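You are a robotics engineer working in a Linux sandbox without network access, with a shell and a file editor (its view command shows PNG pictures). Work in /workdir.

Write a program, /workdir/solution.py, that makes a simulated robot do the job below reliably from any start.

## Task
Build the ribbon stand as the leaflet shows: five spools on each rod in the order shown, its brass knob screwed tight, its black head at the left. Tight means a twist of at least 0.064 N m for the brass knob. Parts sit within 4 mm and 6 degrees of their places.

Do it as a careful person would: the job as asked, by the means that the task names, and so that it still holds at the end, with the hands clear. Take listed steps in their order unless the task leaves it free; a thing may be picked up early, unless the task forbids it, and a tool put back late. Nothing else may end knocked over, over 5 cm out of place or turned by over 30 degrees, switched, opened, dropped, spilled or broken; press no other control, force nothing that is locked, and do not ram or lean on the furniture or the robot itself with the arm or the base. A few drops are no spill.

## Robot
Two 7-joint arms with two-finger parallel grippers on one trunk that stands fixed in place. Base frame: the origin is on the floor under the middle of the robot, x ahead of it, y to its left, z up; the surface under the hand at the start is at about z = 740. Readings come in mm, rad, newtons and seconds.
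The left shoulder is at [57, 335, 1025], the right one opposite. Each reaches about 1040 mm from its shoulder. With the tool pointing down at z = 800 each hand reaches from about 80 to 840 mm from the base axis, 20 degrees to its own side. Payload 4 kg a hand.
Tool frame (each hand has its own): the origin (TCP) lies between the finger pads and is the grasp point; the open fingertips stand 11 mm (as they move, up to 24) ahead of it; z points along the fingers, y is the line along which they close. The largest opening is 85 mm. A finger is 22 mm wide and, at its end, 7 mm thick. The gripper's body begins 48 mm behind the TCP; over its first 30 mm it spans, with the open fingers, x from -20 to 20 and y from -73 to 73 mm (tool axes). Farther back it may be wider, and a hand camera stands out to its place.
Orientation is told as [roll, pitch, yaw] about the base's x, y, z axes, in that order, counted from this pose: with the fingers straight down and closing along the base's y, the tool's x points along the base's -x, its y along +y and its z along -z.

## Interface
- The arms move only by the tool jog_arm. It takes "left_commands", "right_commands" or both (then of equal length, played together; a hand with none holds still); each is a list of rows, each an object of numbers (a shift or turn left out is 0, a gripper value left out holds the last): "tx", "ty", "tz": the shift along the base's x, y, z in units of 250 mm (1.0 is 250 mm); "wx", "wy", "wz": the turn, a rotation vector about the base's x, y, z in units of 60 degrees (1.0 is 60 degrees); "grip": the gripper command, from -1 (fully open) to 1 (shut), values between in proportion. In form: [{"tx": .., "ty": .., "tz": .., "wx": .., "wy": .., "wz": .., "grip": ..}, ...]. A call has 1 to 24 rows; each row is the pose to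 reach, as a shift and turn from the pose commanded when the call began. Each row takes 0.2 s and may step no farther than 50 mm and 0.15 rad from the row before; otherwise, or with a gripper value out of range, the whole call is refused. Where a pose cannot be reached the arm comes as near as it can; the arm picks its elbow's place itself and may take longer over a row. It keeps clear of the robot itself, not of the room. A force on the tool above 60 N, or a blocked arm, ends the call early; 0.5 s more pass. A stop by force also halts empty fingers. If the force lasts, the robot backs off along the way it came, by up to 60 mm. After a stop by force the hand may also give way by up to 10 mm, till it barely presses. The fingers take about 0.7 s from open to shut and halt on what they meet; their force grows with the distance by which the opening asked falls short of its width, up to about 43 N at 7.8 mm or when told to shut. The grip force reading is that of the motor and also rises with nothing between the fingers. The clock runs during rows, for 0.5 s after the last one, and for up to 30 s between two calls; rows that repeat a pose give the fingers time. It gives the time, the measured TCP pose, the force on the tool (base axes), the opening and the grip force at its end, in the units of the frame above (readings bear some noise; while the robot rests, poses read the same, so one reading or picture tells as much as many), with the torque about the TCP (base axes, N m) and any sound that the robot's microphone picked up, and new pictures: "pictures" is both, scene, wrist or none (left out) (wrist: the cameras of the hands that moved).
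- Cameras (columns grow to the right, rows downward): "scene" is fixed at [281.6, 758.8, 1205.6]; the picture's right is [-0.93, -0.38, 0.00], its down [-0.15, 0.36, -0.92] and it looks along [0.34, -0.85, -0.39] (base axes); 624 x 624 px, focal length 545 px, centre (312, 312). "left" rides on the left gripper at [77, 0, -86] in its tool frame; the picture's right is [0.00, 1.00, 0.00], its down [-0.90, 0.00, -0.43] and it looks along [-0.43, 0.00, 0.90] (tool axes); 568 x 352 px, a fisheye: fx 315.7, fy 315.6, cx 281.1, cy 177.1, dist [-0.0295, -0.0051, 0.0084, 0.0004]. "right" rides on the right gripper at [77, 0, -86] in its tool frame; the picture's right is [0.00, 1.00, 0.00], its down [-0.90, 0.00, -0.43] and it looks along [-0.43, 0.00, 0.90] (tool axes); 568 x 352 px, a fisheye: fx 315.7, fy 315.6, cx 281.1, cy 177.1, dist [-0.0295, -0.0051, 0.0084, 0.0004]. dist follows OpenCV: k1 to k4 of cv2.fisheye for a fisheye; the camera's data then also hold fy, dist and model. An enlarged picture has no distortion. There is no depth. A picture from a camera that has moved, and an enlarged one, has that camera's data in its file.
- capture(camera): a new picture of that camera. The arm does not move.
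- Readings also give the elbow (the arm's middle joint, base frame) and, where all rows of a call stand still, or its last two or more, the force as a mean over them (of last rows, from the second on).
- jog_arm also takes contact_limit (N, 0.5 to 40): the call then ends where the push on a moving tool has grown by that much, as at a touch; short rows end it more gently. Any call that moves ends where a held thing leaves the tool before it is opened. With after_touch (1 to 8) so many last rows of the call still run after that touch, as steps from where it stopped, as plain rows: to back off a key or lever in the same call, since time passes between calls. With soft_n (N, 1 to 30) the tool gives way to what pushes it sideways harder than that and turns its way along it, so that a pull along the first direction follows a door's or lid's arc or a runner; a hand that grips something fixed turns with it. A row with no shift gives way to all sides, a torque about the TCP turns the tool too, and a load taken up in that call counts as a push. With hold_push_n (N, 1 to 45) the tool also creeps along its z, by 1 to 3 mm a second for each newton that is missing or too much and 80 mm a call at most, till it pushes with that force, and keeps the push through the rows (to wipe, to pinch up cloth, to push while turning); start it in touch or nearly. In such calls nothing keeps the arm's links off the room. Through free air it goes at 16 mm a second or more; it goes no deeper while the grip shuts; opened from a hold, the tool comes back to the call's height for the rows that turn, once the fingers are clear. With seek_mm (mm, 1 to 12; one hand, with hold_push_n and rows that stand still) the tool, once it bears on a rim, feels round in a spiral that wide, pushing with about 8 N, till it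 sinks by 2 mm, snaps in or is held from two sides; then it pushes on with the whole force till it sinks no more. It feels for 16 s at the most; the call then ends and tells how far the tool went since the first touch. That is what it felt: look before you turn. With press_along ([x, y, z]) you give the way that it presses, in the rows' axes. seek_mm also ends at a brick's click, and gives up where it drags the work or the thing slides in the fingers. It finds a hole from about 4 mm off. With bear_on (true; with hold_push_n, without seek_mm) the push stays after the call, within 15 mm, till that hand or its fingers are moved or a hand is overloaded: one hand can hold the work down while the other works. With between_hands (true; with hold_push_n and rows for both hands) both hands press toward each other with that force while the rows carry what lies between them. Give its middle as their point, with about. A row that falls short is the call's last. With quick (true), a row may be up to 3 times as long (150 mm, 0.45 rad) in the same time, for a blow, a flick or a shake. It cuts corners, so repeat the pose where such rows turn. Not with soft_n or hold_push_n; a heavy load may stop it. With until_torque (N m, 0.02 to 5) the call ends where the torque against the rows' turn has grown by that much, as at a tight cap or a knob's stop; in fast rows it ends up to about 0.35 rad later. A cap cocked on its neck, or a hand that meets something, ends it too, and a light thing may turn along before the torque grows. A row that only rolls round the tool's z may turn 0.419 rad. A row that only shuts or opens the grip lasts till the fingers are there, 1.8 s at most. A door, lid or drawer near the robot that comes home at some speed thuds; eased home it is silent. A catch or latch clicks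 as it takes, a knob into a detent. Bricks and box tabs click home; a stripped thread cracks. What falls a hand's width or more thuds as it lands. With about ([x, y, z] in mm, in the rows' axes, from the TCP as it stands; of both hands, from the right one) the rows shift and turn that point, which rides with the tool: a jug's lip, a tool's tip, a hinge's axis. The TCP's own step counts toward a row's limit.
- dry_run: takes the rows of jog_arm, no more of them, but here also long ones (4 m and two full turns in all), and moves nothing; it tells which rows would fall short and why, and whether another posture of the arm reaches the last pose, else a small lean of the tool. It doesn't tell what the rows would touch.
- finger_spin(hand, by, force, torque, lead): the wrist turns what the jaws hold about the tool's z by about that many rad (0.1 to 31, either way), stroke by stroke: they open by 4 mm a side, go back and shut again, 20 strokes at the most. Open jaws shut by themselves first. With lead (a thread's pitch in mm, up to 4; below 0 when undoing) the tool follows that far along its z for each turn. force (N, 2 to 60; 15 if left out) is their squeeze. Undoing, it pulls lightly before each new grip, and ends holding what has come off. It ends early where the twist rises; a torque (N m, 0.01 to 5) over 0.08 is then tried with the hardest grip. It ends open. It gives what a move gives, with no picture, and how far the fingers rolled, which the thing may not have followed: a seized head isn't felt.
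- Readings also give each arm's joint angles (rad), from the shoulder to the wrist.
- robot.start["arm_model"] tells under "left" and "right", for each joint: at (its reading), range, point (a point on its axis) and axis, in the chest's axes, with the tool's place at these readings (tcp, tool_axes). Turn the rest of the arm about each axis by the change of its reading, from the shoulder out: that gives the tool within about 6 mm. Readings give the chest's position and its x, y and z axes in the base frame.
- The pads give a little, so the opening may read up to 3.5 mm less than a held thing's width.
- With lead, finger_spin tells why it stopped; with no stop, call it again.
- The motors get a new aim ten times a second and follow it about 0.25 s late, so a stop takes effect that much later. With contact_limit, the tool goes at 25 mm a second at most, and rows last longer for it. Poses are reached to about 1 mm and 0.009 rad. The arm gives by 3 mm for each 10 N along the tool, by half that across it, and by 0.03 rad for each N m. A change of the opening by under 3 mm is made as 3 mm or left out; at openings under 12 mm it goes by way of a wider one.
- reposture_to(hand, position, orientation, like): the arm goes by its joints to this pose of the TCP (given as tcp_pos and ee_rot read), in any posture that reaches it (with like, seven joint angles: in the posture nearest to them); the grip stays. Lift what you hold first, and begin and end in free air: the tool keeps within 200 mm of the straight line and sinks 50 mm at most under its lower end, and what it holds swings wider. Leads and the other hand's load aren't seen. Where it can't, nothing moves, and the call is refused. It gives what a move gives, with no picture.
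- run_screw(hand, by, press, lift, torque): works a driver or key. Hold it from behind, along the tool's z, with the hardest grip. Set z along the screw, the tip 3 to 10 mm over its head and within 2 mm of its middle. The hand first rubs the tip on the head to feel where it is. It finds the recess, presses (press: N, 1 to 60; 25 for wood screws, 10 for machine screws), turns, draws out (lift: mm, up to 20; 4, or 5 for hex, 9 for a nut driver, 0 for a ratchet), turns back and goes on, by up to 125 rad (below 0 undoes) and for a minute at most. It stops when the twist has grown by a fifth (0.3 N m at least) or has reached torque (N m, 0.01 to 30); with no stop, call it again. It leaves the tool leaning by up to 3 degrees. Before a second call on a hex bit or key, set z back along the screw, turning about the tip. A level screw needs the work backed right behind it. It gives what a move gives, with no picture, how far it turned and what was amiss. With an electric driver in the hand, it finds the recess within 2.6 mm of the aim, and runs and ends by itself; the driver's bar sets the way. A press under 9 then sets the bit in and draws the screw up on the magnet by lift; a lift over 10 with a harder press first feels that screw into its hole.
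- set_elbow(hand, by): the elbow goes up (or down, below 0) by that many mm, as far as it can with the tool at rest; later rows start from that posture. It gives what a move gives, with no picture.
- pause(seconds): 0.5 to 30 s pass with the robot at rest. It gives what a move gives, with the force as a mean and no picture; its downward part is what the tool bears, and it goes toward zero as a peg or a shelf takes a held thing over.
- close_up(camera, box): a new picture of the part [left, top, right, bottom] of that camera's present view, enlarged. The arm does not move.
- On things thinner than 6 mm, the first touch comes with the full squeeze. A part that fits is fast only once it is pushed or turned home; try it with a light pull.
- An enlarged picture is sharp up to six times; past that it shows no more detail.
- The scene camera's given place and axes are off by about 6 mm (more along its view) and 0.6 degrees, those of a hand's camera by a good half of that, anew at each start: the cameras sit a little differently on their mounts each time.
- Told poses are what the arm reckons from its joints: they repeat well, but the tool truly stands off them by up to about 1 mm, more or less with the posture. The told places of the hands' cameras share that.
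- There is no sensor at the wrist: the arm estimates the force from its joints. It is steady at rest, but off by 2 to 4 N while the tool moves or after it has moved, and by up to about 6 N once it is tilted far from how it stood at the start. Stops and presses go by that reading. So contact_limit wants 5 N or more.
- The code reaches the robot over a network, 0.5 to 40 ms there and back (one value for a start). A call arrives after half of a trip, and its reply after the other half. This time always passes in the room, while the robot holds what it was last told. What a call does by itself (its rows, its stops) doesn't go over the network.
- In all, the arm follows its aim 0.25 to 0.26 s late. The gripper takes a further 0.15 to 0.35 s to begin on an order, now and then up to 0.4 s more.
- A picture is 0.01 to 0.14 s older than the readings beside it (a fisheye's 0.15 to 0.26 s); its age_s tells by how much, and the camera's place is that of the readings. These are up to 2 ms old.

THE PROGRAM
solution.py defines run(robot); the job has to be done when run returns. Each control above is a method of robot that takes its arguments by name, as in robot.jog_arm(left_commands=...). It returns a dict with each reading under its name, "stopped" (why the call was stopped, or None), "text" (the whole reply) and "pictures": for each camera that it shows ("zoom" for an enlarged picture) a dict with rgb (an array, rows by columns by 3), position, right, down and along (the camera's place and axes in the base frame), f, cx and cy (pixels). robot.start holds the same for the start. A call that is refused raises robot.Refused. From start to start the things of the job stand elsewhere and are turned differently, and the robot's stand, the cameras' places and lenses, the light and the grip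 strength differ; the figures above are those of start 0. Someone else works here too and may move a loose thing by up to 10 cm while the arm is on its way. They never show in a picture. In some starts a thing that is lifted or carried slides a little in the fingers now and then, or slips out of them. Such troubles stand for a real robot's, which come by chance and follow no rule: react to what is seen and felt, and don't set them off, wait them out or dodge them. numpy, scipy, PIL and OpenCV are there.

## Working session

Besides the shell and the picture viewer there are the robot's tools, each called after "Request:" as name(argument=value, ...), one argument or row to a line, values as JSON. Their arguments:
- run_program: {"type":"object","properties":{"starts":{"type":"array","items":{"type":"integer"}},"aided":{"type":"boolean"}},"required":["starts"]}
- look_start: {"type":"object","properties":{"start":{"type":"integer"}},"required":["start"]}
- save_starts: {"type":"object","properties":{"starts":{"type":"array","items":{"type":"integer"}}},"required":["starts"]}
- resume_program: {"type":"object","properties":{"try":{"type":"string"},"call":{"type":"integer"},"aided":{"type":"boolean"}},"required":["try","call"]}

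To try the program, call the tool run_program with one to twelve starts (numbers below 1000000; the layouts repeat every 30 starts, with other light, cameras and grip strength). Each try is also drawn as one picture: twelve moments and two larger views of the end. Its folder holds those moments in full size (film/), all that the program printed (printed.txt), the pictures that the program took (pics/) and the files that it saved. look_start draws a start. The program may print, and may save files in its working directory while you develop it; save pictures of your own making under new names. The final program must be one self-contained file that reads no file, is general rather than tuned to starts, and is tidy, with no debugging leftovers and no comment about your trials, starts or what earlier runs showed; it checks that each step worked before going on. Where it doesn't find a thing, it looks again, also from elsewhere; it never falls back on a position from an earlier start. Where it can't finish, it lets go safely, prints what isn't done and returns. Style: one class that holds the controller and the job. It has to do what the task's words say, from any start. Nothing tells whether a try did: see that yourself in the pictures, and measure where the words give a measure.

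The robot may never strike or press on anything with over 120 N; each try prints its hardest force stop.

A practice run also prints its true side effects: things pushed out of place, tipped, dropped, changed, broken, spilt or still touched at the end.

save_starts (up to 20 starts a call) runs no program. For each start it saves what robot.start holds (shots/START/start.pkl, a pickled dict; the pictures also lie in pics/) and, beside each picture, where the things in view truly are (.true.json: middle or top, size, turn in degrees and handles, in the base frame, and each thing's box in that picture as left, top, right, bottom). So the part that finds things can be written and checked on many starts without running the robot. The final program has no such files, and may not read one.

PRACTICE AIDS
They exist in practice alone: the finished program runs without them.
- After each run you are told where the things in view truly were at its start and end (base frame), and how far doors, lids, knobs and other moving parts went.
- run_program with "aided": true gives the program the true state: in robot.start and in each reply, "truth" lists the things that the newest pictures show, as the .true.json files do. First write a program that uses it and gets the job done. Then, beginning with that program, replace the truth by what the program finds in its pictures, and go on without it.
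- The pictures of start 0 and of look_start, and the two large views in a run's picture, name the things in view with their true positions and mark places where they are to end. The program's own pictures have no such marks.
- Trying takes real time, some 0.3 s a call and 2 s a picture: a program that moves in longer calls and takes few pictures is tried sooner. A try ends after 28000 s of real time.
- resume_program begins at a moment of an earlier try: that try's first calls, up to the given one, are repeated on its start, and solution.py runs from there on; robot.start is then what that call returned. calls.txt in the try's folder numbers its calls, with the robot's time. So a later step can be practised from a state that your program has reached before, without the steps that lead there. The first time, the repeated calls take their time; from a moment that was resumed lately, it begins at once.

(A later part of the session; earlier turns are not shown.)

```bash
cd /workdir && cat src/20_plan* 
```

```text
    # ---- Reach and room

    def strain(self, hand, tools):
        """How hard these poses are for the arm with its elbow up: 0 is easy, over 1 is out of reach."""
        wrist = self.wrist(hand, tools)
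        reach, (swing, bend, twist) = length(wrist), np.abs(np.moveaxis(wrist_joints(wrist, tools), -1, 0))
        elbow_out = ((wrist - FOREARM * forearm(wrist)[..., 2])[..., :2] * unit(wrist[..., :2])).sum(-1)
        return np.max([(reach - 560) / 165, (480 - reach) / 170, (240 - elbow_out) / 150, (250 - wrist[..., 0]) / 130,
                       (330 - length((wrist + 2 * self.shoulder[hand] * (0, 1, 0))[..., :2])) / 130,
                       swing / 2.3, (bend - 1.3) / 0.6, (0.85 - bend) / 0.65, (twist / 2.95) ** 3,
                       -SIDE[hand] * tools[..., 1, 3] / 400], axis=0)

    @staticmethod
    def room(tools, points, solids):
        """The least gap that these points, riding with the tool through these poses, leave to solids and table."""
        points = apply(np.asarray(tools), points).reshape(-1, 3)
        return min(gap(solids, points[points[:, 2] < TABLE + 290]).min(initial=30), 6 * (points[:, 2].min() - TABLE))

    def easiest(self, hand, grip, poses, rise, solids):
        """Of these poses of a part the one that is best held with this grasp, as (cost, pose).

        The hand has to get there, open, along its fingers, and with the part from so far above.
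        """
        tools = poses @ grip.tool
        backs = np.stack([drawn_back(tools, d) for d in np.linspace(0, grip.run_in, 4)], 1)
        lifts = np.stack([raised(tools, h) for h in np.linspace(0, rise, int(rise / 25) + 2)], 1)
        strains = self.strain(hand, np.concatenate([backs, lifts], 1)).max(1)
        best = np.inf, None
        for k in np.argsort(strains):
            if strains[k] > 1 or strains[k] ** 2 >= best[0]:
                break
            room = min(self.room(backs[k], hand_skin(grip.opening), solids),
                       self.room(lifts[k], hand_skin(grip.width), solids))
            cost = strains[k] ** 2 + max(0, 1 - room / 20)
            if room > 4 and cost < best[0]:
                best = cost, poses[k]
        return best

    @staticmethod
    def grips(thing):
        """The grasps that suit a thing as it is now. The base is taken through a free slot or by a panel."""
        if thing.kind != "base":
            return GRASPS[sort_of(thing)]
        panels = [mounted.T for mounted in thing.parts if mounted.kind == "panel"]
        return ([grip for grip in GRASPS["base"] if all(apart(grip.tool, T) > 60 for T in panels)]
                + [SimpleNamespace(**{**vars(grip), "tool": T @ grip.tool})
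                   for T in panels for grip in GRASPS["panel"] if grip.mounts])

    def holds(self, thing, rise, grips):
        """Each way in which a hand can take a thing with one of these grasps: a plan that lacks its goal."""
        for hand, grip in product(SIDE, grips):
            cost, start = self.easiest(hand, grip, thing.T @ TURNS[thing.kind], min(rise, 45), self.solids(thing))
            if start is not None:
                cost += grip.cost + 0.2 * (hand != self.hand)
                yield SimpleNamespace(cost=cost, thing=thing, hand=hand, grip=grip, start=start, goal=None)

    def best_plan(self, holds, goal, rise):
        """The best of these holds to bring its thing to a pose from so far above, or None."""
        best = None
        for hold in sorted(holds, key=lambda hold: hold.cost):
            if best and best.cost < hold.cost:
                break
            cost, end = self.easiest(hold.hand, hold.grip, goal @ TURNS[hold.thing.kind], rise, self.solids(hold.thing))
            if end is not None and (not best or hold.cost + cost < best.cost):
                best = SimpleNamespace(**{**vars(hold), "cost": hold.cost + cost, "goal": end})
        return best

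    def plan(self, things, goal, rise, grips=None):
        """The best way to bring one of these things to a pose, with one of the grasps that mount if none are given."""
        holds = [hold for thing in things
                 for hold in self.holds(thing, rise, grips or [grip for grip in self.grips(thing) if grip.mounts])]
        return self.best_plan(holds, goal, rise)

    def free_places(self, thing, rests):
        """Poses in which a thing could rest clear of all others, the nearest first. The base has to slide there."""
        sliding, start = thing.kind == "base", thing.T
        solids, outline = self.solids(thing), skin(shape_of(thing).solids)
        if sliding:
            places = [pose((x, y, 0)) @ start @ yawed(0, 0, 0, yaw)
                      for x, y, yaw in grid(np.arange(-150, 91, 30), np.arange(-120, 121, 40), np.arange(-4, 5) * 0.35)]
        else:
            places = [pose(p) @ T for p in grid(np.arange(430, 740, 40), np.arange(-400, 401, 40), TABLE) for T in rests]
        wanted = min(8, gap(solids, apply(start, outline)).min() - 1) if sliding else 28
        for T in sorted(places, key=lambda T: apart(start, T) + 100 * sliding * length(turn_between(start, T))):
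            passed = straight(start, T, 15) if sliding else [T]
            if 430 <= T[0, 3] < 740 and gap(solids, apply(np.array(passed), outline)).min() > wanted:
                yield T

    @staticmethod
    def supposing(thing, T, outlook):
        """What the outlook gives if the thing is in this pose."""
        real, thing.T = thing.T, T
        plan = outlook()
        thing.T = real
        return plan

    def best_move(self, thing, rests, outlook):
        """The plan that moves a thing to a free place where the outlook gives a good plan, or None."""
        options, rise = [], 1 if thing is self.base else 40
        holds = list(self.holds(thing, rise, self.grips(thing)))
        for T in islice(self.free_places(thing, rests), 300 if holds else 0):
            move = self.best_plan(holds, T, rise)
            later = move and self.supposing(thing, T, outlook)
            if later:
                options.append((later.cost + 0.5 * move.cost + 0.02 * len(options), move))
            if len(options) == 12:
                break
        return min(options, key=lambda option: option[0])[1] if options else None
```

```bash
cd /workdir && cat src/30_job* 
```

```text
    # ---- Knowing where things are

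    def survey(self, aside):
        """Both hands look the table over from several places, so far from its middle. Returns their views."""
        views, working = [], self.hand
        for x, tilt, share in ((560, 10, 0.5), (650, 25, 0), (500, 10, 0)):
            ways = {}
            for hand, side in SIDE.items():
                goal = aimed((x, aside * side, TABLE + 300), tilt, -share * self.twist(hand))
                ways[hand] = self.way(hand, goal, max(goal[2, 3], self.tool(hand)[2, 3]))
            if self.follow(ways, 85, look=True):
                views += [self.view(hand) for hand in SIDE]
        self.follow({hand: self.way(hand, PARKED[hand], TABLE + 300) for hand in SIDE if hand != working})
        return views

    def look_round(self):
        views = [self.view(hand) for hand in SIDE] + self.survey(220)
        self.calibrate(views)
        self.find_leaflet(views)
        self.detect(views)
        self.search()
        for panel in self.known("panel"):
            self.fixtures += placed(panel.T, SHAPES["groove"].solids)

    def look_at(self, point):
        """Views of a spot on the table from three sides."""
        tools, views = raised(pose((*point[:2], TABLE)), self.overhang()) @ LOOKOUTS, []
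        if not self.held:
            self.use(min(SIDE, key=lambda hand: self.strain(hand, tools).min() + 0.2 * (hand != self.hand)))
        strains = self.strain(self.hand, tools)
        while len(views) < 3 and strains.min() < 1:
            tool = tools[strains.argmin()]
            views.append(self.travel(tool, None if self.held else 85, look=True))
            strains[length(apply(tools, CAMERA)[:, 0] - apply(tool, CAMERA)) < 100] = 1
        return views

    def review(self, views, least):
        """Finds missing things in these views, and those that the views show to have left their places."""
        self.detect(views, least)
        gone = [thing for thing in self.standing() if self.locate(views, thing, thing.T)[1] < 0.25]
        if gone and not self.held:
            for thing in gone:
                self.lose(thing)
            self.detect(views, least)

    def search(self):
        """Looks for all that is missing round where it was last seen, and then all over the table."""
        views = []
        if self.missing() and self.held and capped(self.held.thing):
            self.put_back()
        for thing in self.missing():
            if thing.T is None and thing.guesses:
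                views += self.look_at(thing.guesses[-1][:3, 3])
                self.review(views, 0.72)
        for aside in (220, 400):
            if self.missing():
                self.put_back()
                self.park()
                views += self.survey(aside)
                self.review(views, 0)

    def known(self, name):
        """The loose things of this name whose places are known."""
        things = [thing for thing in self.things if thing.name == name and thing.T is not None]
        if not things:
            raise self.Setback(f"the {name} is nowhere to be seen")
        return things

    def confirm(self, thing, view):
        """Corrects a thing's pose from a near view; it counts as missing if it isn't where it was."""
        T, share = self.locate([view], thing, thing.T)
        if not share > 0.7:
            starts = [(thing.T, 1)] + [(pose(p) @ thing.T, 7) for p in circle(12, 8)]
            T, share = self.best([(T, share)] + [self.locate([view], thing, *start) for start in starts])
        found_again = thing.guesses and apart(thing.guesses[-1], thing.T) < 4
        if not share > (0.35 if found_again else 0.55 if thing.kind in ("base", "panel") else 0.45):
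            self.lose(thing)
            raise self.Setback(f"the {thing.name} isn't where it was")
        thing.T = T

    # ---- Taking and placing

    def grip(self, thing, grip):
        """Looks at a thing from close by and puts the open fingers round it."""
        self.confirm(thing, self.travel(drawn_back(thing.T @ grip.tool, grip.run_in), grip.opening, look=True))
        tool = thing.T @ grip.tool
        entry = drawn_back(tool, grip.run_in - 10)
        self.follow({self.hand: straight(self.tool(self.hand), entry) + straight(entry, tool, 10)}, contact_limit=10)
        if apart(self.tool(self.hand), tool) > 3:
            self.miss(thing, grip, f"the fingers met something on their way to the {thing.name}")

    def squeeze(self, thing, grip):
        self.set_opening(0)
        if abs(self.opening(self.hand) - grip.width) > 3.5:
            self.miss(thing, grip, f"the fingers missed the {thing.name}")

    def miss(self, thing, grip, reason):
        self.lose(thing)
        self.back_off(grip)
        raise self.Setback(reason)

    def take(self, plan):
        """Grips a thing as planned and, unless it is the base, lifts it."""
        thing, grip = plan.thing, plan.grip
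        self.use(plan.hand)
        thing.T = plan.start
        self.grip(thing, grip)
        self.squeeze(thing, grip)
        off = inverse(self.tool(self.hand)) @ thing.T @ grip.tool
        T = pose(off[:3, 3] * (1, 0, 1), turn_between(pose(), off) * (0, 1, 0)) @ inverse(grip.tool)
        self.held = SimpleNamespace(thing=thing, grip=grip, T=T, origin=thing.T, goal=plan.goal, misses=0)
        if thing is not self.base:
            self.glide(raised(self.tool(self.hand), 45), 15)

    def back_off(self, grip):
        """Opens the fingers, draws them back and returns the view from there."""
        self.held = None
        self.set_opening(grip.opening)
        return self.glance(drawn_back(self.tool(self.hand), grip.run_in))

    def refit(self, view):
        """Finds how the held thing sits in the fingers. Returns how far it has slid, or NaN if that isn't seen."""
        thing, frame = self.held.thing, view.tool
        form, others, wobble = shape_of(thing), self.solids(thing), 0.03 * capped(thing)
        fits = [self.fit([view], form, thing.T, (1, 0.5, 1, 0, 0.008, wobble), others, frame)]
        if not fits[0][1] > 0.9:
            for step, turn in product(grid([0, -7, 7], [0], [0, -7, 7, 14, 21]), (0, 0.05)):
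                start = pose(frame[:3, :3] @ step) @ thing.T
                T, share = self.fit([view], form, start, (4, 0.5, 4, 0, turn, wobble), others, frame)
                fits.append((T, share - 0.03 - min(1.5 * abs(turn_between(start, T) @ frame[:3, 1]), 0.08)))
        T, share = self.best(fits)
        if not share > 0.45:
            return np.nan
        slid = apart(T @ inverse(thing.T) @ frame, frame)
        thing.T, self.held.T = T, inverse(frame) @ T
        return slid

    def present(self, T):
        """Brings the held thing to a pose. Returns the view from there and how far the thing had slid."""
        slides = []
        while len(slides) < 3 and (not slides or slides[-1] > 2.5):
            view = self.travel(T @ inverse(self.held.T), look=True)
            slides.append(self.refit(view))
        return view, sum(slides)

    def lower(self, T, height, force=8):
        """Lowers the held thing to a pose, feeling its way from so far above. Returns how far short it stopped."""
        thing, tool = self.held.thing, T @ inverse(self.held.T)
        above = raised(tool, height)
        self.glide(raised(tool, max(height, thing.T[2, 3] - T[2, 3])), 25)
        self.glide(above, 10)
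        self.follow({self.hand: straight(above, tool, 5)}, contact_limit=force)
        return thing.T[2, 3] - T[2, 3]

    def settle(self, T, height, short):
        """Lowers the held thing and tells whether it got to within so much of the pose, allowing for a slide."""
        if self.lower(T, height) > short:
            self.refit(self.glance(self.tool(self.hand)))
        return self.held.thing.T[2, 3] - T[2, 3] <= short

    def insert(self, T):
        """Lowers the held panel into its slots. After two misses it feels round for them."""
        if not self.settle(T, 21, 8) and self.held.misses > 1:
            self.follow({self.hand: [self.tool(self.hand)] * 2}, hold_push_n=8, seek_mm=5, press_along=[0, 0, -1])
        if self.held.thing.T[2, 3] - T[2, 3] > 5:
            self.withdraw(45, "the panel's tabs don't go into their slots")

    def withdraw(self, height, reason):
        """Lifts the held thing off again after a miss, till it is so high over its goal."""
        self.held.misses += 1
        self.glide(raised(self.tool(self.hand), self.held.goal[2, 3] + height - self.held.thing.T[2, 3]), 15)
        raise self.Setback(reason)

    def let_go(self, T):
        """Lets go of the held thing and sees whether it stays in this pose."""
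        thing = self.held.thing
        thing.T = T
        self.confirm(thing, self.back_off(self.held.grip))

    def set_down(self, T):
        """Puts the held thing down and lets go of it."""
        thing, self.held.goal = self.held.thing, T
        if thing is self.base:
            self.glide(T @ inverse(self.held.T), 10)
        else:
            self.present(raised(T, 40))
            if self.racked(T):
                self.insert(T)
            else:
                self.lower(raised(T, -1), 20, 6)
        self.let_go(T)

    def put_back(self):
        if self.held:
            self.set_down(self.held.origin)

    def racked(self, T):
        return T[2, 2] > 0.9 and gap(self.fixtures, T[:3, 3]) < 0

    def shift(self, thing, outlook):
        """Stands a thing up in a place where the outlook gives a plan, and tells whether there was one.

        A knob that is upside down is only laid on its side.
        """
        if thing.kind == "knob" and thing.T[2, 2] < -0.5:
            move = self.best_move(thing, SPINS[::3] @ resting(SHAPES["knob"], (0, 90, 0)),
                                  lambda: self.plan([thing], pose((*thing.T[:2, 3], TABLE)), 40, GRASPS["knob"]))
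        else:
            rests = SPINS[::3] @ pose(16 * UP) if thing.kind == "panel" else SPINS[:1]
            move = not self.racked(thing.T) and self.best_move(thing, rests, outlook)
        if move:
            self.take(move)
            self.set_down(move.goal)
        return bool(move)

    def make_way(self, things, outlook):
        """Moves one of these things, or else one that is in their way, for a better outlook. Tells whether it did."""
        def any_hold():
            return next(self.holds(things[0], 40, self.grips(things[0])), None)

        if any(self.shift(thing, outlook) for thing in things):
            return True
        aim = outlook if any_hold() else any_hold
        others = sorted(self.standing(), key=lambda other: apart(other.T, things[0].T))
        return any(self.supposing(other, raised(other.T, -TABLE), aim) and self.shift(other, aim) for other in others)

    def fetch(self, things, whole, seat, rise):
        """Takes one of these things so that it can go to its seat on the whole. Returns the seat as it is turned."""
        if self.held:
            thing = self.held.thing
            goal = self.easiest(self.hand, self.held.grip, whole.T @ seat @ TURNS[thing.kind], rise, self.solids(thing))[1]
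            hopeful = self.held.grip.mounts and self.held.misses < (6 if thing.kind == "panel" else 2)
            if thing.name == things[0].name and goal is not None and hopeful:
                return inverse(whole.T) @ goal
            self.put_back()

        def outlook():
            return self.plan(things, whole.T @ seat, rise)

        for _ in range(5):
            plan = outlook()
            if plan:
                self.take(plan)
                return inverse(whole.T) @ plan.goal
            if not self.make_way([*things, whole], outlook):
                break
        for thing in things:
            self.lose(thing)
        raise self.Setback(f"there is no way to bring the {things[0].name} to the {whole.name}")

    def hover(self, whole, seat, rise, aside=0):
        """Holds the part over its seat, or so far short of it, finds both in the picture and tells how far it slid."""
        view, slid = self.present(raised(whole.T @ seat, rise) @ pose((-aside, 0, 0)))
        self.confirm(whole, view)
        self.held.goal = whole.T @ seat
        if np.isnan(slid) and self.held.thing.kind != "panel":
            self.held.misses += 1
            raise self.Setback(f"the {self.held.thing.name} doesn't sit in the fingers as it should")
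        return slid

    def assemble(self, name, whole, seat, bring):
        """Brings a thing of this name to its seat on the whole, unless one sits there, and counts it as a part."""
        def seated():
            return [thing for thing in self.standing() if thing.name == name
                    and apart(thing.T @ TURNS[thing.kind], whole.T @ seat).min() < 10
                    and abs(thing.T[:3, 2] @ (whole.T @ seat)[:3, 2]) > 0.95]

        self.known(whole.name)
        if not seated():
            bring(self.known(name), whole, seat)
        if not seated():
            raise self.Setback(f"the {name} doesn't sit on the {whole.name}")
        thing = seated()[0]
        self.things = [other for other in self.things if other is not thing]
        thing.T = seat
        whole.parts.append(thing)

    # ---- The steps

    def square_up(self, seat):
        """Stands the held panel on the base, beside its slots, and takes a new grip with the fingers round it."""
        beside = self.base.T @ pose(seat[:3, 3] * 0.7 + 16 * UP)
        self.lower(raised(beside, -10), 30)
        self.set_opening(14)
        self.glide(beside @ self.held.grip.tool, 5)
        self.set_opening(0)
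        self.held.T = inverse(self.tool(self.hand)) @ beside
        self.glide(raised(self.tool(self.hand), 29), 10)

    def bring_panel(self, panels, base, seat):
        self.fetch(panels, base, seat, 45)
        if not self.hover(base, seat, 45) < 2.5 or self.held.misses % 2:
            self.square_up(seat)
            self.hover(base, seat, 45)
        self.insert(base.T @ seat)
        self.let_go(base.T @ seat)

    def bring_spool(self, spools, rod, seat):
        rise = 162 - seat[2, 3]
        above = self.fetch(spools, rod, raised(seat, 2), rise)
        self.hover(rod, above, rise, 75)
        if not self.settle(rod.T @ above, rise - 6, 6):
            self.withdraw(rise + 4, f"the {spools[0].name} spool doesn't go down the rod")
        self.let_go(rod.T @ seat)

    def bring_knob(self, knobs, rod, seat):
        pressed = self.fetch(knobs, rod, raised(seat, -2), 25)
        pressed = pressed @ yawed(0, 0, 0, self.twist_at(self.hand, rod.T @ pressed @ inverse(self.held.T)) + 0.45 * STROKE)
        self.hover(rod, pressed, 25, 40)
        self.lower(rod.T @ pressed, 14, 5)
        self.wind(8)
        self.let_go(rod.T @ seat)

    def bring_rod(self, rods, base, seat):
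        seat = self.fetch(rods, base, seat, 55)
        self.hover(base, seat, 55)
        if not self.settle(raised(base.T @ seat, -1), 45, 5):
            self.withdraw(55, "the rod doesn't go into its notches")
        self.let_go(base.T @ seat)

    def choose_rod(self, name, notch, colours):
        """Names the rod that is easier to load and to take up afterwards, and moves it if it has to be."""
        self.put_back()
        rods, knobs, first, (base,) = map(self.known, ("rod", "knob", colours[0], "base"))

        def outlook(rod):
            plans = [self.plan(first, rod.T @ pose(30 * UP), 132)]
            rod.parts = [part("spool", colour, pose((28 + 22 * k) * UP)) for k, colour in enumerate(colours)]
            plans += [self.plan(knobs, rod.T @ pose(146 * UP), 25),
                      self.plan([rod], base.T @ notch, 55, GRASPS["loaded rod"])]
            rod.parts = []
            return SimpleNamespace(cost=sum(plan.cost for plan in plans)) if all(plans) else None

        rod = min(rods, key=lambda rod: getattr(outlook(rod), "cost", np.inf))
        if not outlook(rod):
            self.shift(rod, lambda: outlook(rod))
        rod.name = name

    def mount_on(self, whole, name, seat, bring):
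        self.assemble(name, self.known(whole)[0], seat, bring)

    def roll(self, tool, twist, **options):
        """Rolls the hand about the axis of this tool pose, up to this twist."""
        now = self.twist(self.hand)
        twists = np.r_[now, np.linspace(now, twist, min(int(abs(twist - now) / 0.25) + 2, 21))]
        self.follow({self.hand: [self.rolled(tool, value) for value in twists]}, **options)

    def wind(self, push):
        """Turns the gripped knob as far as the wrist goes, pressing the rod on the table. Returns the push felt."""
        self.roll(self.tool(self.hand), STROKE / 2, hold_push_n=push)
        felt = self.reading[self.hand + "_ft_force"][2]
        self.glide(raised(self.tool(self.hand), 0.55 * push))
        return felt

    def stroke(self, rod, grip):
        """Takes a new grip on the knob, wherever the rod has crept, and screws it on. Returns the push felt."""
        self.roll(rod.T @ grip.tool, -STROKE / 2, look=True)
        self.confirm(rod, self.view(self.hand))
        self.glide(self.rolled(rod.T @ grip.tool, -STROKE / 2))
        self.squeeze(rod, grip)
        push = self.wind(15)
        self.set_opening(grip.opening)
        knob = rod.parts[-1]
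        knob.T = pose(max(SEATED, knob.T[2, 3] - SINK) * UP)
        return push

    def knob_height(self, rod, grip):
        """Backs off the knob and measures from two sides how high it sits, or NaN if that isn't seen."""
        views = [self.back_off(grip)]
        self.confirm(rod, views[0])
        self.roll(self.tool(self.hand), 0, look=True)
        T, share = self.fit(views + [self.view(self.hand)], SHAPES["knob"], rod.T @ pose((SEATED + 1) * UP),
                            (1.5, 1.5, 5, 0, 0, 0))
        return T[2, 3] - TABLE if share > 0.5 else np.nan

    def tighten(self, name):
        """Screws the knob down and two strokes on. The table holds the pressed rod till the knob is tight."""
        rod, = self.known(name)
        knob, grip = rod.parts[-1], GRASPS["screwing"]
        cost, T, hand = min(((*self.easiest(hand, grip, rod.T @ SPINS, 1, self.solids(rod)), hand) for hand in SIDE),
                            key=lambda option: option[0] + 0.5 * (option[2] != self.hand))
        if T is None:
            raise self.Setback("the knob is out of reach")
        self.use(hand)
        for leeway in (1.5, 2, 3):
            rod.T = pose(rod.T[:3, 3]) @ pose(-T[:3, 3]) @ T
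            self.grip(rod, grip)
            pushes = [self.stroke(rod, grip) for _ in range(round((knob.T[2, 3] - SEATED) / SINK) + 2)]
            height = self.knob_height(rod, grip)
            if min(pushes) > 6 and max(pushes[-2:]) > 12 and height < SEATED + leeway:
                return
            knob.T = pose(np.clip(np.nan_to_num(height), SEATED, STARTED) * UP)
        raise self.Setback("the knob doesn't screw down")

    def steps(self):
        """The leaflet's steps, each as what it does, a method and its arguments."""
        for side, x in (("left", -67), ("right", 67)):
            yield f"setting the {side} panel", self.mount_on, "base", "panel", pose((x, 0, 0)), self.bring_panel
        for rod, (y, z), colours in ROWS:
            notch = pose((-85.5, y, z), (0, np.pi / 2, 0))
            yield f"choosing the {rod}", self.choose_rod, rod, notch, colours
            for k, colour in enumerate(colours):
                yield f"threading the {colour} spool", self.mount_on, rod, colour, pose((28 + 22 * k) * UP), self.bring_spool
            yield f"starting the knob on the {rod}", self.mount_on, rod, "knob", pose(STARTED * UP), self.bring_knob
            yield f"tightening the knob on the {rod}", self.tighten, rod
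            yield f"laying the {rod} into its notches", self.mount_on, "base", rod, notch, self.bring_rod

    def attempt(self, step, *arguments):
        for _ in range(10):
            try:
                self.search()
                return step(*arguments)
            except self.Setback as setback:
                reason = setback
        raise reason

    def build(self):
        left = list(self.steps())
        try:
            self.look_round()
            while left:
                self.attempt(*left[0][1:])
                del left[0]
        except self.Setback as setback:
            print(f"Stopped, as {setback}. Not done: {', '.join(step[0] for step in left)}.")
        for clear_up in (self.put_back, self.release, self.park):
            try:
                clear_up()
            except self.Setback as setback:
                print(f"While clearing up, {setback}.")

    def release(self):
        """Lowers whatever is still held till it rests on something, and lets go of it."""
        if self.held:
            tool = self.tool(self.hand)
            self.glide(raised(tool, TABLE + 20 - tool[2, 3]), 10, contact_limit=6)
            self.back_off(self.held.grip)


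def run(robot):
    RibbonStand(robot).build()
```

```bash
cd /workdir && sed -n 365,396p src/00_head.py; cat twin.py; cat tw.sh tv.sh; cat dev.py; cat e14.py; cat build.py
```

```text
PANEL_WOOD = [(56, 116), (24, 116), (58, 92), (38, 92), (10, 92), (-22, 62), (-56, 62), (0, 62), (30, 62), (58, 62)]
PANEL_AIR = [(-12, 92), (-35, 92), (-58, 92), (0, 116), (-25, 116), (-56, 116), (74, 116), (74, 62), (-74, 62)]

# How each part can lie: its pose over the table, whether its yaw shows, the least score of a find, and the
# marks that it is found by, as (trait, weight, points over the table).
LIES = {
    "base": [(pose(18 * UP), True, 0.9, [
        ("wood", 1, np.r_[grid([-84, -45, 0, 45, 84], [-40, 0, 35, 66], 18), grid([-84, -50, 50, 84], [-66], 18)]),
        ("wood", -0.7, np.r_[grid([-106, 106], [-60, -20, 20, 60], 18), grid([-80, -30, 30, 80], [-86, 86], 18)]),
        ("dark", 0.3, grid([-67, 67], [-38, 10, 25, 40], 18)),
        ("blue", 0.6, grid([-26, -13, 0, 13, 26], [-62], 18))])],
    "panel": [(pose(22 * UP), True, 0.7, [
        ("solid wood", 1, on_panel(PANEL_WOOD)), ("solid wood", -0.5, on_panel(PANEL_WOOD, (-16, 16))),
        ("solid wood", -0.5, on_panel(PANEL_AIR)), ("dark", 0.8, grid([-13, 13], [-50, -25, 0, 25, 50], 30)),
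        ("dark", -0.4, grid([-13, 13], [-72, 72], 30))])],
    "spool": [(pose(), False, 0.4, [("light", 1, rings([8.3], 22)), ("light", -1, rings([0, 2.5], 22)),
                                    ("light", 0.5, rings([24], 22)), ("light", -0.5, rings([31], 22))])],
    "rod": [(pose(), False, 0.35, [("dark", 1, rings([11, 16], 10)), ("dark", -1, rings([24, 29], 10))])],
    "knob": [(pose(), False, 0.45, [("brass", 1, rings([4, 10], 28)), ("brass", -1, rings([22, 27], 28))])],
    "leaflet": [(pose((74, 0, 131), (0, -np.pi / 3, 0)), True, 0.3, [
        ("thing", weight, np.concatenate([grid([0.58 * z - ahead], ys, z) for z in (20, 60)]))
        for weight, ahead, ys in ((1, 0, range(-190, 191, 20)), (-0.5, 0, (-240, -225, 225, 240)),
                                  (-0.5, 25, range(-190, 191, 20)))])],
}

# How a part may lie after a fall: the trait that it is found by, and each turn (degrees) and height over the table.
FALLS = {
    "spool": ("solid thing", [((0, 24, 0), 0), ((0, 36, 0), 0), ((0, 0, 0), 20), ((0, 90, 0), 0)]),
    "knob": ("brass", [((0, 84, 0), 0), ((180, 0, 0), 0)]),
    "panel": ("solid wood", [((0, 90 * s, 0), height) for s in (-1, 1) for height in (0, 20)]
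"""Kinematic twin: runs the job's logic against a min-norm IK model, with true poses instead of vision."""
import pickle, sys, copy, subprocess, time
import numpy as np
if __name__=='__main__' and not __import__('os').environ.get('NB'): subprocess.run(['python3','/workdir/build.py'])
from core import *
from truth import layout
np.set_printoptions(precision=2,suppress=True,linewidth=200)
def lg(R):
    v=np.array([R[2,1]-R[1,2],R[0,2]-R[2,0],R[1,0]-R[0,1]])/2; s=np.sqrt(v@v); c=(np.trace(R)-1)/2
    return v*np.arctan2(s,c)/s if s>1e-9 else v
exec(open('kin0.py').read().split('def mkarms')[0])
class Refused(Exception): pass
class Twin:
    Refused=Refused
    def __init__(s,n):
        st=pickle.load(open(f'shots/{n}/start.pkl','rb'))
        s.arm={h:Arm(st['arm_model'][h],np.array(st['chest position']),st['chest axes'],h) for h in SIDE}
        s.q={h:np.array(st[h+'_joint angles']) for h in SIDE}; s.w={h:85. for h in SIDE}; s.clock=0; s.calls=0; s.st=st; s.hook=lambda h:None; s.closed=lambda h:0; s.verbose=0
        s.cmd={h:s.T(h) for h in SIDE}; s.start=s.read(); s.short=0; s.reposts=0; s.elbows=0; s.flips=0
    def T(s,h):
        p,R,_,_=s.arm[h].fk(s.q[h]); T=np.eye(4); T[:3,:3]=R; T[:3,3]=p; return T
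    def read(s,stopped=None):
        r={'chest position':s.st['chest position'],'chest axes':s.st['chest axes'],'stopped':stopped,'clock':s.clock,'text':'','pictures':{}}
        for h in SIDE:
            p,R,P,_=s.arm[h].fk(s.q[h])
            r.update({h+'_tcp_pos':p,h+'_ee_rot':Rotation.from_matrix(R*(-1,1,-1)).as_euler('xyz'),h+'_width':s.w[h],h+'_joint angles':s.q[h].tolist(),h+'_elbow':P[3],h+'_ft_force':[0,0,15]})
        return r
    def track(s,h,G,null=None):
        a,q=s.arm[h],s.q[h]
        for k in range(14):
            p,R,P,A=a.fk(q); e=np.r_[(G[:3,3]-p)/300,lg(G[:3,:3]@R.T)]
            if np.abs(e).max()<5e-4 and (null is None or k): break
            J=np.vstack([np.cross(A,p-P).T/300,A.T]); free=np.ones(7)
            for _ in range(3):
                Jf=J*free; dq=Jf.T@np.linalg.solve(Jf@Jf.T+2e-3*np.eye(6),e)
                hit=((q+dq<a.lim[:,0])|(q+dq>a.lim[:,1]))&(free>0)
                if not hit.any(): break
                free[hit]=0
            if null is not None and k==0:
                v=np.linalg.svd(J)[2][-1]; dz=(np.cross(A[:3],P[3]-P[:3])[:,2]*v[:3]).sum(); dq=dq+0.06*v*np.sign(dz)*null
            q=np.clip(q+dq/max(1,np.abs(dq).max()/0.2),a.lim[:,0],a.lim[:,1])
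        s.q[h]=q; s.hook(h); T=s.T(h)
        return apart(T,G)<5 and length(turn_between(T,G))<0.05
    def jog_arm(s,left_commands=None,right_commands=None,pictures=None,**o):
        s.calls+=1; C={h:c for h,c in (('left',left_commands),('right',right_commands)) if c}; start=dict(s.cmd); ok=True; n=len(next(iter(C.values()))); assert n<=24
        for k in range(n):
            s.clock+=0.2
            for h,c in C.items():
                r=c[k]; G=pose(start[h][:3,3]+250*np.array([r['tx'],r['ty'],r['tz']]),np.radians(60)*np.array([r['wx'],r['wy'],r['wz']]))@pose(-start[h][:3,3])@start[h]
                t=turn_between(s.cmd[h],G); roll=length(t)>0 and abs(unit(t)@G[:3,2])>0.98
                if apart(s.cmd[h],G)>50 or length(t)>(0.419 if roll else 0.15): print('ROW TOO LONG',apart(s.cmd[h],G),length(t)); raise Refused('row too long')
                ok&=s.track(h,G); s.cmd[h]=G
                if 'grip' in r: s.w[h]=max(42.5*(1-r['grip']),s.closed(h))
            if not ok:
                s.short+=1; s.cmd={h:s.T(h) for h in SIDE}; break
        if 'hold_push_n' in o:
            for h in C: s.cmd[h]=raised(s.cmd[h],-0.55*o['hold_push_n'])
        s.clock+=0.5
        for h in C:
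            if s.verbose: print(s.calls,h[0],'n%d'%n,np.round(s.T(h)[:3,3]),np.round(s.q[h],1),'' if ok else 'SHORT')
            s.flips+=s.q[h][5]<-0.2 and abs(s.q[h][4])>1.57
        return s.read()
    def set_elbow(s,hand,by):
        s.calls+=1; s.elbows+=1; z0=z=s.arm[hand].fk(s.q[hand])[2][3,2]
        for k in range(60):
            q=s.q[hand]; ok=s.track(hand,s.cmd[hand],np.sign(by)); z1=s.arm[hand].fk(s.q[hand])[2][3,2]
            if not ok or (z1-z)*np.sign(by)<0.5 or abs(z1-z0)>abs(by): s.q[hand]=q; break
            z=z1
        s.clock+=2
        if s.verbose: print(s.calls,hand[0],'elbow',np.round(s.q[hand],1))
        return s.read()
    def reposture_to(s,hand,position,orientation,like):
        s.calls+=1; s.reposts+=1; a=s.arm[hand]; R=Rotation.from_euler('xyz',orientation).as_matrix()*(-1,1,-1); p=np.array(position)
        q,e=a.ik(p,R,np.array(like),np.array(like)); p0=s.T(hand)[:3,3]; q0=s.q[hand]
        P=np.array([a.fk(q0+(q-q0)*u)[0] for u in np.linspace(0,1,20)]); u=np.clip((P-p0)@(p-p0)/max((p-p0)@(p-p0),1),0,1)
        off=length(P-p0-u[:,None]*(p-p0)).max(); sink=min(p[2],p0[2])-P[:,2].min()
        if s.verbose: print(s.calls,hand[0],'repost',np.round(q,1),round(e,3),round(off),round(sink))
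        if e>0.01 or off>200 or sink>50: raise Refused('no way')
        for u in np.linspace(0,1,20): s.q[hand]=q0+(q-q0)*u; s.hook(hand)
        s.cmd[hand]=s.T(hand); s.clock+=np.abs(q-q0).max()/0.3
        return s.read()
def truthT(t):
    x,y,z=t['centre']; n=t['name']; a=np.radians(t['yaw'])
    if 'base' in n: return 'base',yawed(x,y,758,a)
    if 'panel' in n: return 'panel',yawed(x,y,762,a)
    return ('spool' if 'ribbon' in n else 'rod' if 'rod' in n else 'knob'),yawed(x,y,740,0)
LEAF=pickle.load(open('leaflets.pkl','rb'))
for n,(x,y) in {7:(840,0),11:(850,20),12:(880,0),15:(880,-50),16:(850,-20),17:(880,-120),18:(880,-80),19:(870,-90)}.items(): LEAF[n]=pose((x,y,TABLE))@LIES['leaflet'][0][0]
class Job(RibbonStand):
    def __init__(s,n,rng=None,drops=0,say=False):
        s.tw=Twin(n); RibbonStand.__init__(s,s.tw); s.rng=rng; s.drops=drops; s.out=[]; s.dropped_kinds=[]; s.say=say; s.worst={}; s.now=''
        L=[]; seen=[]
        for t in layout(n):
            k,T=truthT(t)
            if not any(k==a and apart(T,U)<5 for a,U in seen): seen.append((k,T)); L.append((t['name'].split()[0] if k=='spool' else k,T))
        W=pose()
        if rng is not None and VARY:
            W=pose((600,0,0))@yawed(*rng.uniform(-25,25,2),0,rng.uniform(-.06,.06))@pose((-600,0,0))
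            sp=[k for k,(nm,_) in enumerate(L) if nm in RIBBONS]; names=rng.permutation([L[k][0] for k in sp])
            if rng.random()<.3:
                for k,nm in zip(sp,names): L[k]=(str(nm),L[k][1])
            for k,(nm,T) in enumerate(L):
                if nm=='base':
                    others=[x for n2,U in L if n2!='base' for x in placed(U,SHAPES['spool' if n2 in RIBBONS else n2].solids+(SHAPES['groove'].solids if n2=='panel' else []))]
                    for _ in range(50):
                        U=T@yawed(*rng.uniform(-15,15,2),0,rng.uniform(0,6.3))
                        if gap(others,apply(U,skin(SHAPES['base'].solids))).min()>12: L[k]=(nm,U); break
            L=[(nm,W@T) for nm,T in L]
        s.easel=placed(W@LEAF[n],SHAPES['leaflet'].solids)
        for th in s.things:
            k=[k for k,(nm,_) in enumerate(L) if nm==th.name]; th.true=L.pop(k[0])[1] if k else None; th.T=th.true
        r=rng or np.random.default_rng(n)
        for th in s.things:
            if th.true is None:
                near=[t for t in s.things if t.kind==th.kind and t.true is not None][0].true
                while th.true is None:
                    T=pose(np.r_[r.uniform(-120,120,2),0])@near
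                    if 400<T[0,3]<800 and gap(s.solids(th),apply(T,skin(SHAPES[th.kind].solids))).min()>29: th.T=th.true=T
        s.tw.hook=s.check; s.tw.closed=lambda h:s.width if h==s.hand else 0; s.width=0; s.sub=0
    def note(s,t):
        s.out.append(t)
        if s.say: print('##',t)
    def look_round(s):
        s.survey(220); s.fixtures=s.easel+[x for p in s.known('panel') for x in placed(p.T,SHAPES['groove'].solids)]
    def view(s,h): return SimpleNamespace(tool=s.tool(h))
    def fit(s,views,form,T,*a,**k): return raised(T,-1),1
    def refit(s,view): return 0.
    def confirm(s,thing,view): pass
    def squeeze(s,thing,grip):
        s.width=grip.width; RibbonStand.squeeze(s,thing,grip)
    def back_off(s,grip):
        s.width=0; return RibbonStand.back_off(s,grip)
    def review(s,views,least):
        for t in s.missing():
            if views: t.T=t.true
    def lose(s,thing,*g):
        if not getattr(thing,'dropped',0): thing.true=thing.T
        thing.dropped=0; RibbonStand.lose(s,thing,*g)
    def take(s,plan):
        s.note('%s:%s%.1f'%(plan.thing.name[:3],plan.hand[0],plan.cost) if plan.cost>2.5 or plan.thing.kind=='base' or s.say or getattr(plan.thing,'fell',0) else plan.hand[0]); RibbonStand.take(s,plan)
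    def present(s,T):
        th=s.held.thing
        if s.drops and s.rng.random()<s.drops*(1 if th.kind=='spool' else 3) and not getattr(th,'fell',0) and th.kind in ONLY and not s.dropped_kinds.count(th.kind)>1:
            u=s.rng.random(); p=u*T[:2,3]+(1-u)*th.T[:2,3]; lies=[l for l in fallen_lies(th) if apply(l[0],hull(shape_of(th)))[:,2].min()<1]; k=s.rng.integers(len(lies))
            for _ in range(500):
                P=yawed(*(p+s.rng.normal(0,60,2)),TABLE,s.rng.uniform(0,6.3))@(lies[k][0] if isinstance(lies[k],tuple) else lies[k])
                pts=apply(P,skin(shape_of(th).solids))
                if gap(s.solids(th),pts).min()>1 and pts[:,0].min()>335 and pts[:,0].max()<850: break
            s.dropped_kinds.append(th.kind); th.true=P; th.dropped=th.fell=1; s.width=0; s.note('DROP(%s%d %d,%d)'%(th.name[:3],k,P[0,3],P[1,3])); s.set_opening(0)
        return RibbonStand.present(s,T)
    def check(s,h):
        s.sub+=1; p,R,P,A=s.tw.arm[h].fk(s.tw.q[h]); T=np.eye(4); T[:3,:3]=R; T[:3,3]=p
        held=s.held.thing if s.held else None
        things=[t for t in s.things if t is not held]; solids=s.fixtures[1:]+[x for t in things for x in placed(t.true if t.T is None else t.T,shape_of(t).solids)]
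        links=np.concatenate([np.linspace(a,b,8) for a,b in ((P[1],P[3]),(P[3],P[5]))])
        o='left' if h=='right' else 'right'; po,_,Po,_=s.tw.arm[o].fk(s.tw.q[o]); other=np.concatenate([np.linspace(a,b,8) for a,b in ((Po[1],Po[3]),(Po[3],Po[5]),(Po[5],po))])
        mine=np.r_[links,np.linspace(P[5],p,8)]; sk=apply(T,hand_skin(int(s.tw.w[h])//4*4)); body=sk[(sk-p)@R[:,2]<-45]
        D=length(mine[:,None]-other); i,k=np.unravel_index(D.argmin(),D.shape)
        if s.say and D.min()<125 and s.sub%4==0: print('   near',h,i,k,mine[i].round(),other[k].round())
        for key,v in (('q6',100*s.tw.q[h][5]),('link',min(gap(solids+s.easel,links,200.).min(),links[:,2].min()-TABLE)-50),('arms',length(mine[:,None]-other).min()-100),('body',min(gap(solids,body).min(),body[:,2].min()-TABLE)),('easel',gap(s.easel,sk,100.).min())):
            if v<s.worst.get(key,(1e9,))[0]: s.worst[key]=(round(v),s.tw.calls)
    def attempt(s,step,*a):
        def noted(*a):
            try: return step(*a)
            except s.Setback as e:
                if 'slipped' not in str(e): s.note('[%d %s]'%(s.tw.calls,e))
                raise
        RibbonStand.attempt(s,noted,*a)
    def make_way(s,things,outlook):
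        r=RibbonStand.make_way(s,things,outlook)
        if not r: s.note('NOWAY(%s %s)'%(things[0].name,things[0].T[:3,3].round())); raise Stop
        return r
class Stop(Exception): pass
VARY=1
ONLY=('spool','knob','panel','rod')
def go(n,seed=None,drops=0,verbose=0):
    t0=time.time(); j=Job(n,None if seed is None else np.random.default_rng([n,seed]),drops,verbose); j.tw.verbose=verbose; t=j.tw
    try: j.build()
    except Stop: pass
    o=[x for k,x in enumerate(j.out) if len(x)==1 or k==0 or x.split(' ',1)[-1]!=j.out[k-1].split(' ',1)[-1]]
    print('%2d/%s'%(n,seed),''.join(x if len(x)==1 else ' '+x+' ' for x in o)[:300],'| short %d elb %d rep %d flips %d'%(t.short,t.elbows,t.reposts,t.flips),' '.join('%s %d@%d'%(k,*v) for k,v in j.worst.items()),'clock %d t%.0f'%(t.clock,time.time()-t0),flush=True)
if __name__=='__main__':
    E=__import__('os').environ; ONLY=E.get('ONLY','spool,knob,panel,rod').split(',')
    for a in sys.argv[1:]:
        n,*seed=map(int,a.split('/')); go(n,seed[0] if seed else None,float(E.get('D',0)),int(E.get('V',0)))
#!/bin/bash
cd /workdir; python3 build.py; export NB=1 OMP_NUM_THREADS=1 OPENBLAS_NUM_THREADS=1
printf '%s\n' "$@" | xargs -P2 -n1 python3 twin.py | stdbuf -oL cut -c1-${W:-330}
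#!/bin/bash
# tv.sh layout from to
NB=1 V=1 OMP_NUM_THREADS=1 python3 twin.py $1 | awk -v a=$2 -v b=$3 '/^[0-9]+ [lr] /{n=$1} n>=a&&n<=b' | cut -c1-140 | head -${4:-60}
import pickle as _pk, time as _tm, traceback as _tb, json as _js
CAP=2400
class Dev(RibbonStand):
    def __init__(s,robot):
        s.L=open('log.txt','w',buffering=1); s.nv=0; s.calls=0; s.quiet=False; s.t0=_tm.time(); s.depth=0; s.truth=None; s.said=0
        RibbonStand.__init__(s,robot)
    def log(s,*a): print('%4d %6.1f'%(s.calls,s.reading['clock']),*a,file=s.L)
    def obey(s,control,**kw):
        if s.reading['clock']>CAP: raise TimeoutError('cap')
        before={h:s.tool(h) for h in SIDE}
        def wrapped(**k):
            r=control(**k); s.calls+=1; s.reading=r
            for h in SIDE:
                rows=k.get(h+'_commands')
                if rows or k.get('hand')==h:
                    e=''
                    if rows:
                        q=rows[-1]; G=pose(before[h][:3,3]+250*np.array([q.get(c,0) for c in('tx','ty','tz')]),np.radians(60)*np.array([q.get(c,0) for c in('wx','wy','wz')]))@pose(-before[h][:3,3])@before[h]
                        e='n%d err %s %s'%(len(rows),np.round((s.tool(h)-G)[:3,3],1),np.round(1e3*turn_between(G,s.tool(h))).astype(int))
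                    s.log('   ',h[0],e,'p',np.round(r[h+'_tcp_pos']).astype(int),'q',np.round(r[h+'_joint angles'],1),'ez',round(r[h+'_elbow'][2]),'F',r[h+'_ft_force'],'Tz',r[h+'_wrist_torque'][2],'w',r[h+'_width'],
                      ' | '.join(l for l in r['text'].split('\n') if l.strip() and 'joints allow' not in l and not l.startswith(('left_','right_','chest','clock','picture','pics')))[:260])
            if r.get('truth'): s.truth=r['truth']
            return r
        RibbonStand.obey(s,wrapped,**kw)
    def view(s,hand):
        v=RibbonStand.view(s,hand); v.n=s.nv; s.nv+=1; v.truth=s.reading.get('truth')
        p=dict(s.reading['pictures'][hand]); p['rgb']=cv2.imencode('.png',p['rgb'])[1]
        _pk.dump(dict(pic=p,hand=hand,tool=v.tool,w=s.opening(hand),mount=s.mount,mat=s.mat,things=s.things,held=s.held,fixtures=s.fixtures,truth=v.truth,call=s.calls),open('v%03d.pkl'%v.n,'wb'))
        return v
    def fit(s,views,form,T,slack,others=(),frame=None):
        R,sh=RibbonStand.fit(s,views,form,T,slack,others,frame)
        if not s.quiet:
            s.log('  fit v%d'%views[0].n,'edges',len(form.edges),'share',round(sh,2),'d',np.round((R-T)[:3,3],1),np.round(1e3*turn_between(T,R)).astype(int),'z',round(R[2,3]-TABLE,1))
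        return R,sh
    def against_truth(s,thing,view):
        if not view.truth or thing.T is None: return ''
        c=apply(thing.T,dict(base=(0,0,-9),panel=(0,0,53.5),rod=(0,0,76),spool=(0,0,11),knob=(0,0,14))[thing.kind])
        key=dict(base='stand base',panel='panel',rod='rod',knob='knob').get(thing.kind,thing.name+' ribbon')
        ts=[t for t in view.truth if key in t['name']]
        if ts:
            t=min(ts,key=lambda t:length(c-t['centre'])); return 'TRUTH %s yaw %.1f %s tilt %.1f %s'%(np.round(c-t['centre'],1),np.degrees(heading(thing.T[:3,0])),t['yaw'],np.degrees(np.arccos(np.clip(thing.T[2,2],-1,1))),t.get('tilt'))
        return ''
    def spied(s,name,*a):
        old,s.quiet=s.quiet,True; s.shares=shares=[]; fit=s.fit
        def spy(*a,**k):
            r=fit(*a,**k); shares.append(np.nan_to_num(r[1])); return r
        s.fit=spy
        try: return getattr(RibbonStand,name)(s,*a)
        finally: s.quiet=old; del s.fit
    def confirm(s,thing,view):
        T0=thing.T
        try: s.spied('confirm',thing,view)
        finally: s.log('  confirm v%d'%view.n,thing.name,'+%d'%len(thing.parts),'share0 %.2f max %.2f'%(s.shares[0],max(s.shares)),'' if thing.T is None else np.round((thing.T-T0)[:3,3],1),s.against_truth(thing,view))
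    def refit(s,view):
        T0=s.held.T; r=s.spied('refit',view); d=s.held.T@inverse(T0)
        s.log('  refit v%d'%view.n,s.held.thing.name,round(r,1),'share0 %.2f max %.2f'%(s.shares[0],max(s.shares)),np.round(d[:3,3],1),np.round(1e3*turn_between(pose(),d)).astype(int),s.against_truth(s.held.thing,view)); return r
    def lose(s,thing,*g):
        s.log('  lose',thing.name,np.round(thing.T[:3,3])); RibbonStand.lose(s,thing,*g)
def _quiet(name):
    def f(s,*a,**k):
        old,s.quiet=s.quiet,True; known=[t for t in s.things if t.T is not None]
        try: return getattr(RibbonStand,name)(s,*a,**k)
        finally:
            s.quiet=old
            if name=='detect': s.log('detect',[(t.name,None if t.T is None else np.round(t.T[:3,3]).astype(int).tolist(),None if t.T is None else round(float(t.T[2,2]),1)) for t in s.things if not any(t is k for k in known)])
            elif name=='calibrate': s.log('mount',{h:(np.round(M[:3,3],1),np.round(1e3*Rotation.from_matrix(M[:3,:3]).as_rotvec(),1)) for h,M in s.mount.items()})
    setattr(Dev,name,f)
for _n in('calibrate','detect','review'): _quiet(_n)
def _traced(name):
    def f(s,*a,**k):
        def d(x):
            if hasattr(x,'kind'): return x.name
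            if isinstance(x,list): return ','.join(map(d,x))
            if hasattr(x,'grip') and hasattr(x,'cost'): return '%s %s cost %.2f tilt %d'%(x.thing.name,x.hand,x.cost,round(np.degrees(np.arccos(-x.grip.tool[2,2]))))
            return str(x) if isinstance(x,(str,int,float,tuple)) else '.'
        s.log('>',name,*map(d,a))
        try: r=getattr(RibbonStand,name)(s,*a,**k)
        except RibbonStand.Setback as e:
            if not hasattr(e,'told'): e.told=1; s.log('SETBACK',e); s.said+=1; s.said<6 and print(s.calls,e)
            raise
        if isinstance(r,(float,bool,np.bool_)): s.log('<',name,round(float(r),1))
        return r
    if hasattr(RibbonStand,name): setattr(Dev,name,f)
for _n in 'mount_on tighten take lower start_afresh make_way set_down square_up insert choose_rod wind knob_height look_at survey release stand_up'.split(): _traced(_n)
def run(robot):
    s=Dev(robot)
    try: s.build()
    except Exception as e:
        s.log(_tb.format_exc()); print('EXC',repr(e))
    s.log('END real',round(_tm.time()-s.t0)); print('calls',s.calls,'clock',s.reading['clock'])
def run(robot):
    s=Dev(robot); rng=np.random.default_rng(int(abs(robot.start['truth'][0]['centre'][1]*7+robot.start['truth'][1]['centre'][0])))
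    def drop(thing,T):
        way=s.clear_way(T@inverse(s.held.T),None); k=int(rng.integers(1,9)); way=way[:k+3]; g=s.held.grip; s.held=None
        rows=s.rows(s.tool(s.hand),way,None)
        for r in rows[min(k,len(rows)-1):]: r['grip']=1-2*g.opening/85
        s.obey(s.robot.jog_arm,**{s.hand+'_commands':rows}); p=s.tool(s.hand)[:3,3]
        s.lose(thing); s.glide(raised(s.tool(s.hand),40))
        V=s.look_at(p)
        key=dict(panel='panel',knob='knob').get(thing.kind,thing.name+' ribbon')
        ts=[t for v in V for t in v.truth if key in t['name']]; t=min(ts,key=lambda t:length(t['centre'][:2]-p[:2])) if ts else dict(centre=[0,0,0])
        line='%s k%d from %s -> %s tilt %s views %s'%(thing.name,k,np.round(p),t['centre'],t.get('tilt'),[v.n for v in V]); s.log('DROP',line)
        s.things=[x for x in s.things if x is not thing]
        if ts and t.get('tilt')==0 and thing.kind=='spool': s.things.append(part('spool',thing.name,pose(np.array(t['centre'])-11*UP)))
        elif ts: s.fixtures=s.fixtures+placed(pose((*t['centre'][:2],TABLE)),[drum(dict(spool=28,knob=15,panel=70)[thing.kind],0,2*(t['centre'][2]-TABLE))])
    try:
        s.look_round(); base=s.base; rod=s.known('rod')[0]
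        for name in list(RIBBONS)[::2]+['orange','knob','knob','panel','panel']:
          try:
            if name=='panel': seat=pose((67,0,0)); s.fetch(s.known(name),base,seat,45); T=raised(base.T@seat,45)
            else: seat=s.fetch(s.known(name),rod,pose(141*UP if name=='knob' else 30*UP),25 if name=='knob' else 132); T=rod.T@seat; T[2,3]=TABLE+164
            drop(s.held.thing,T)
          except s.Setback as e: s.log('skip',e); s.held=None
    except Exception as e:
        s.log(_tb.format_exc()); print('EXC',repr(e))
import glob,sys
src=''.join(open(f).read() for f in sorted(glob.glob('/workdir/src/*.py')))
open('/workdir/core.py','w').write(src)
if len(sys.argv)>1:
    open('/workdir/solution.py','w').write(src+''.join('\n\n'+open(f).read() for f in sys.argv[1:] if f!='final'))
```

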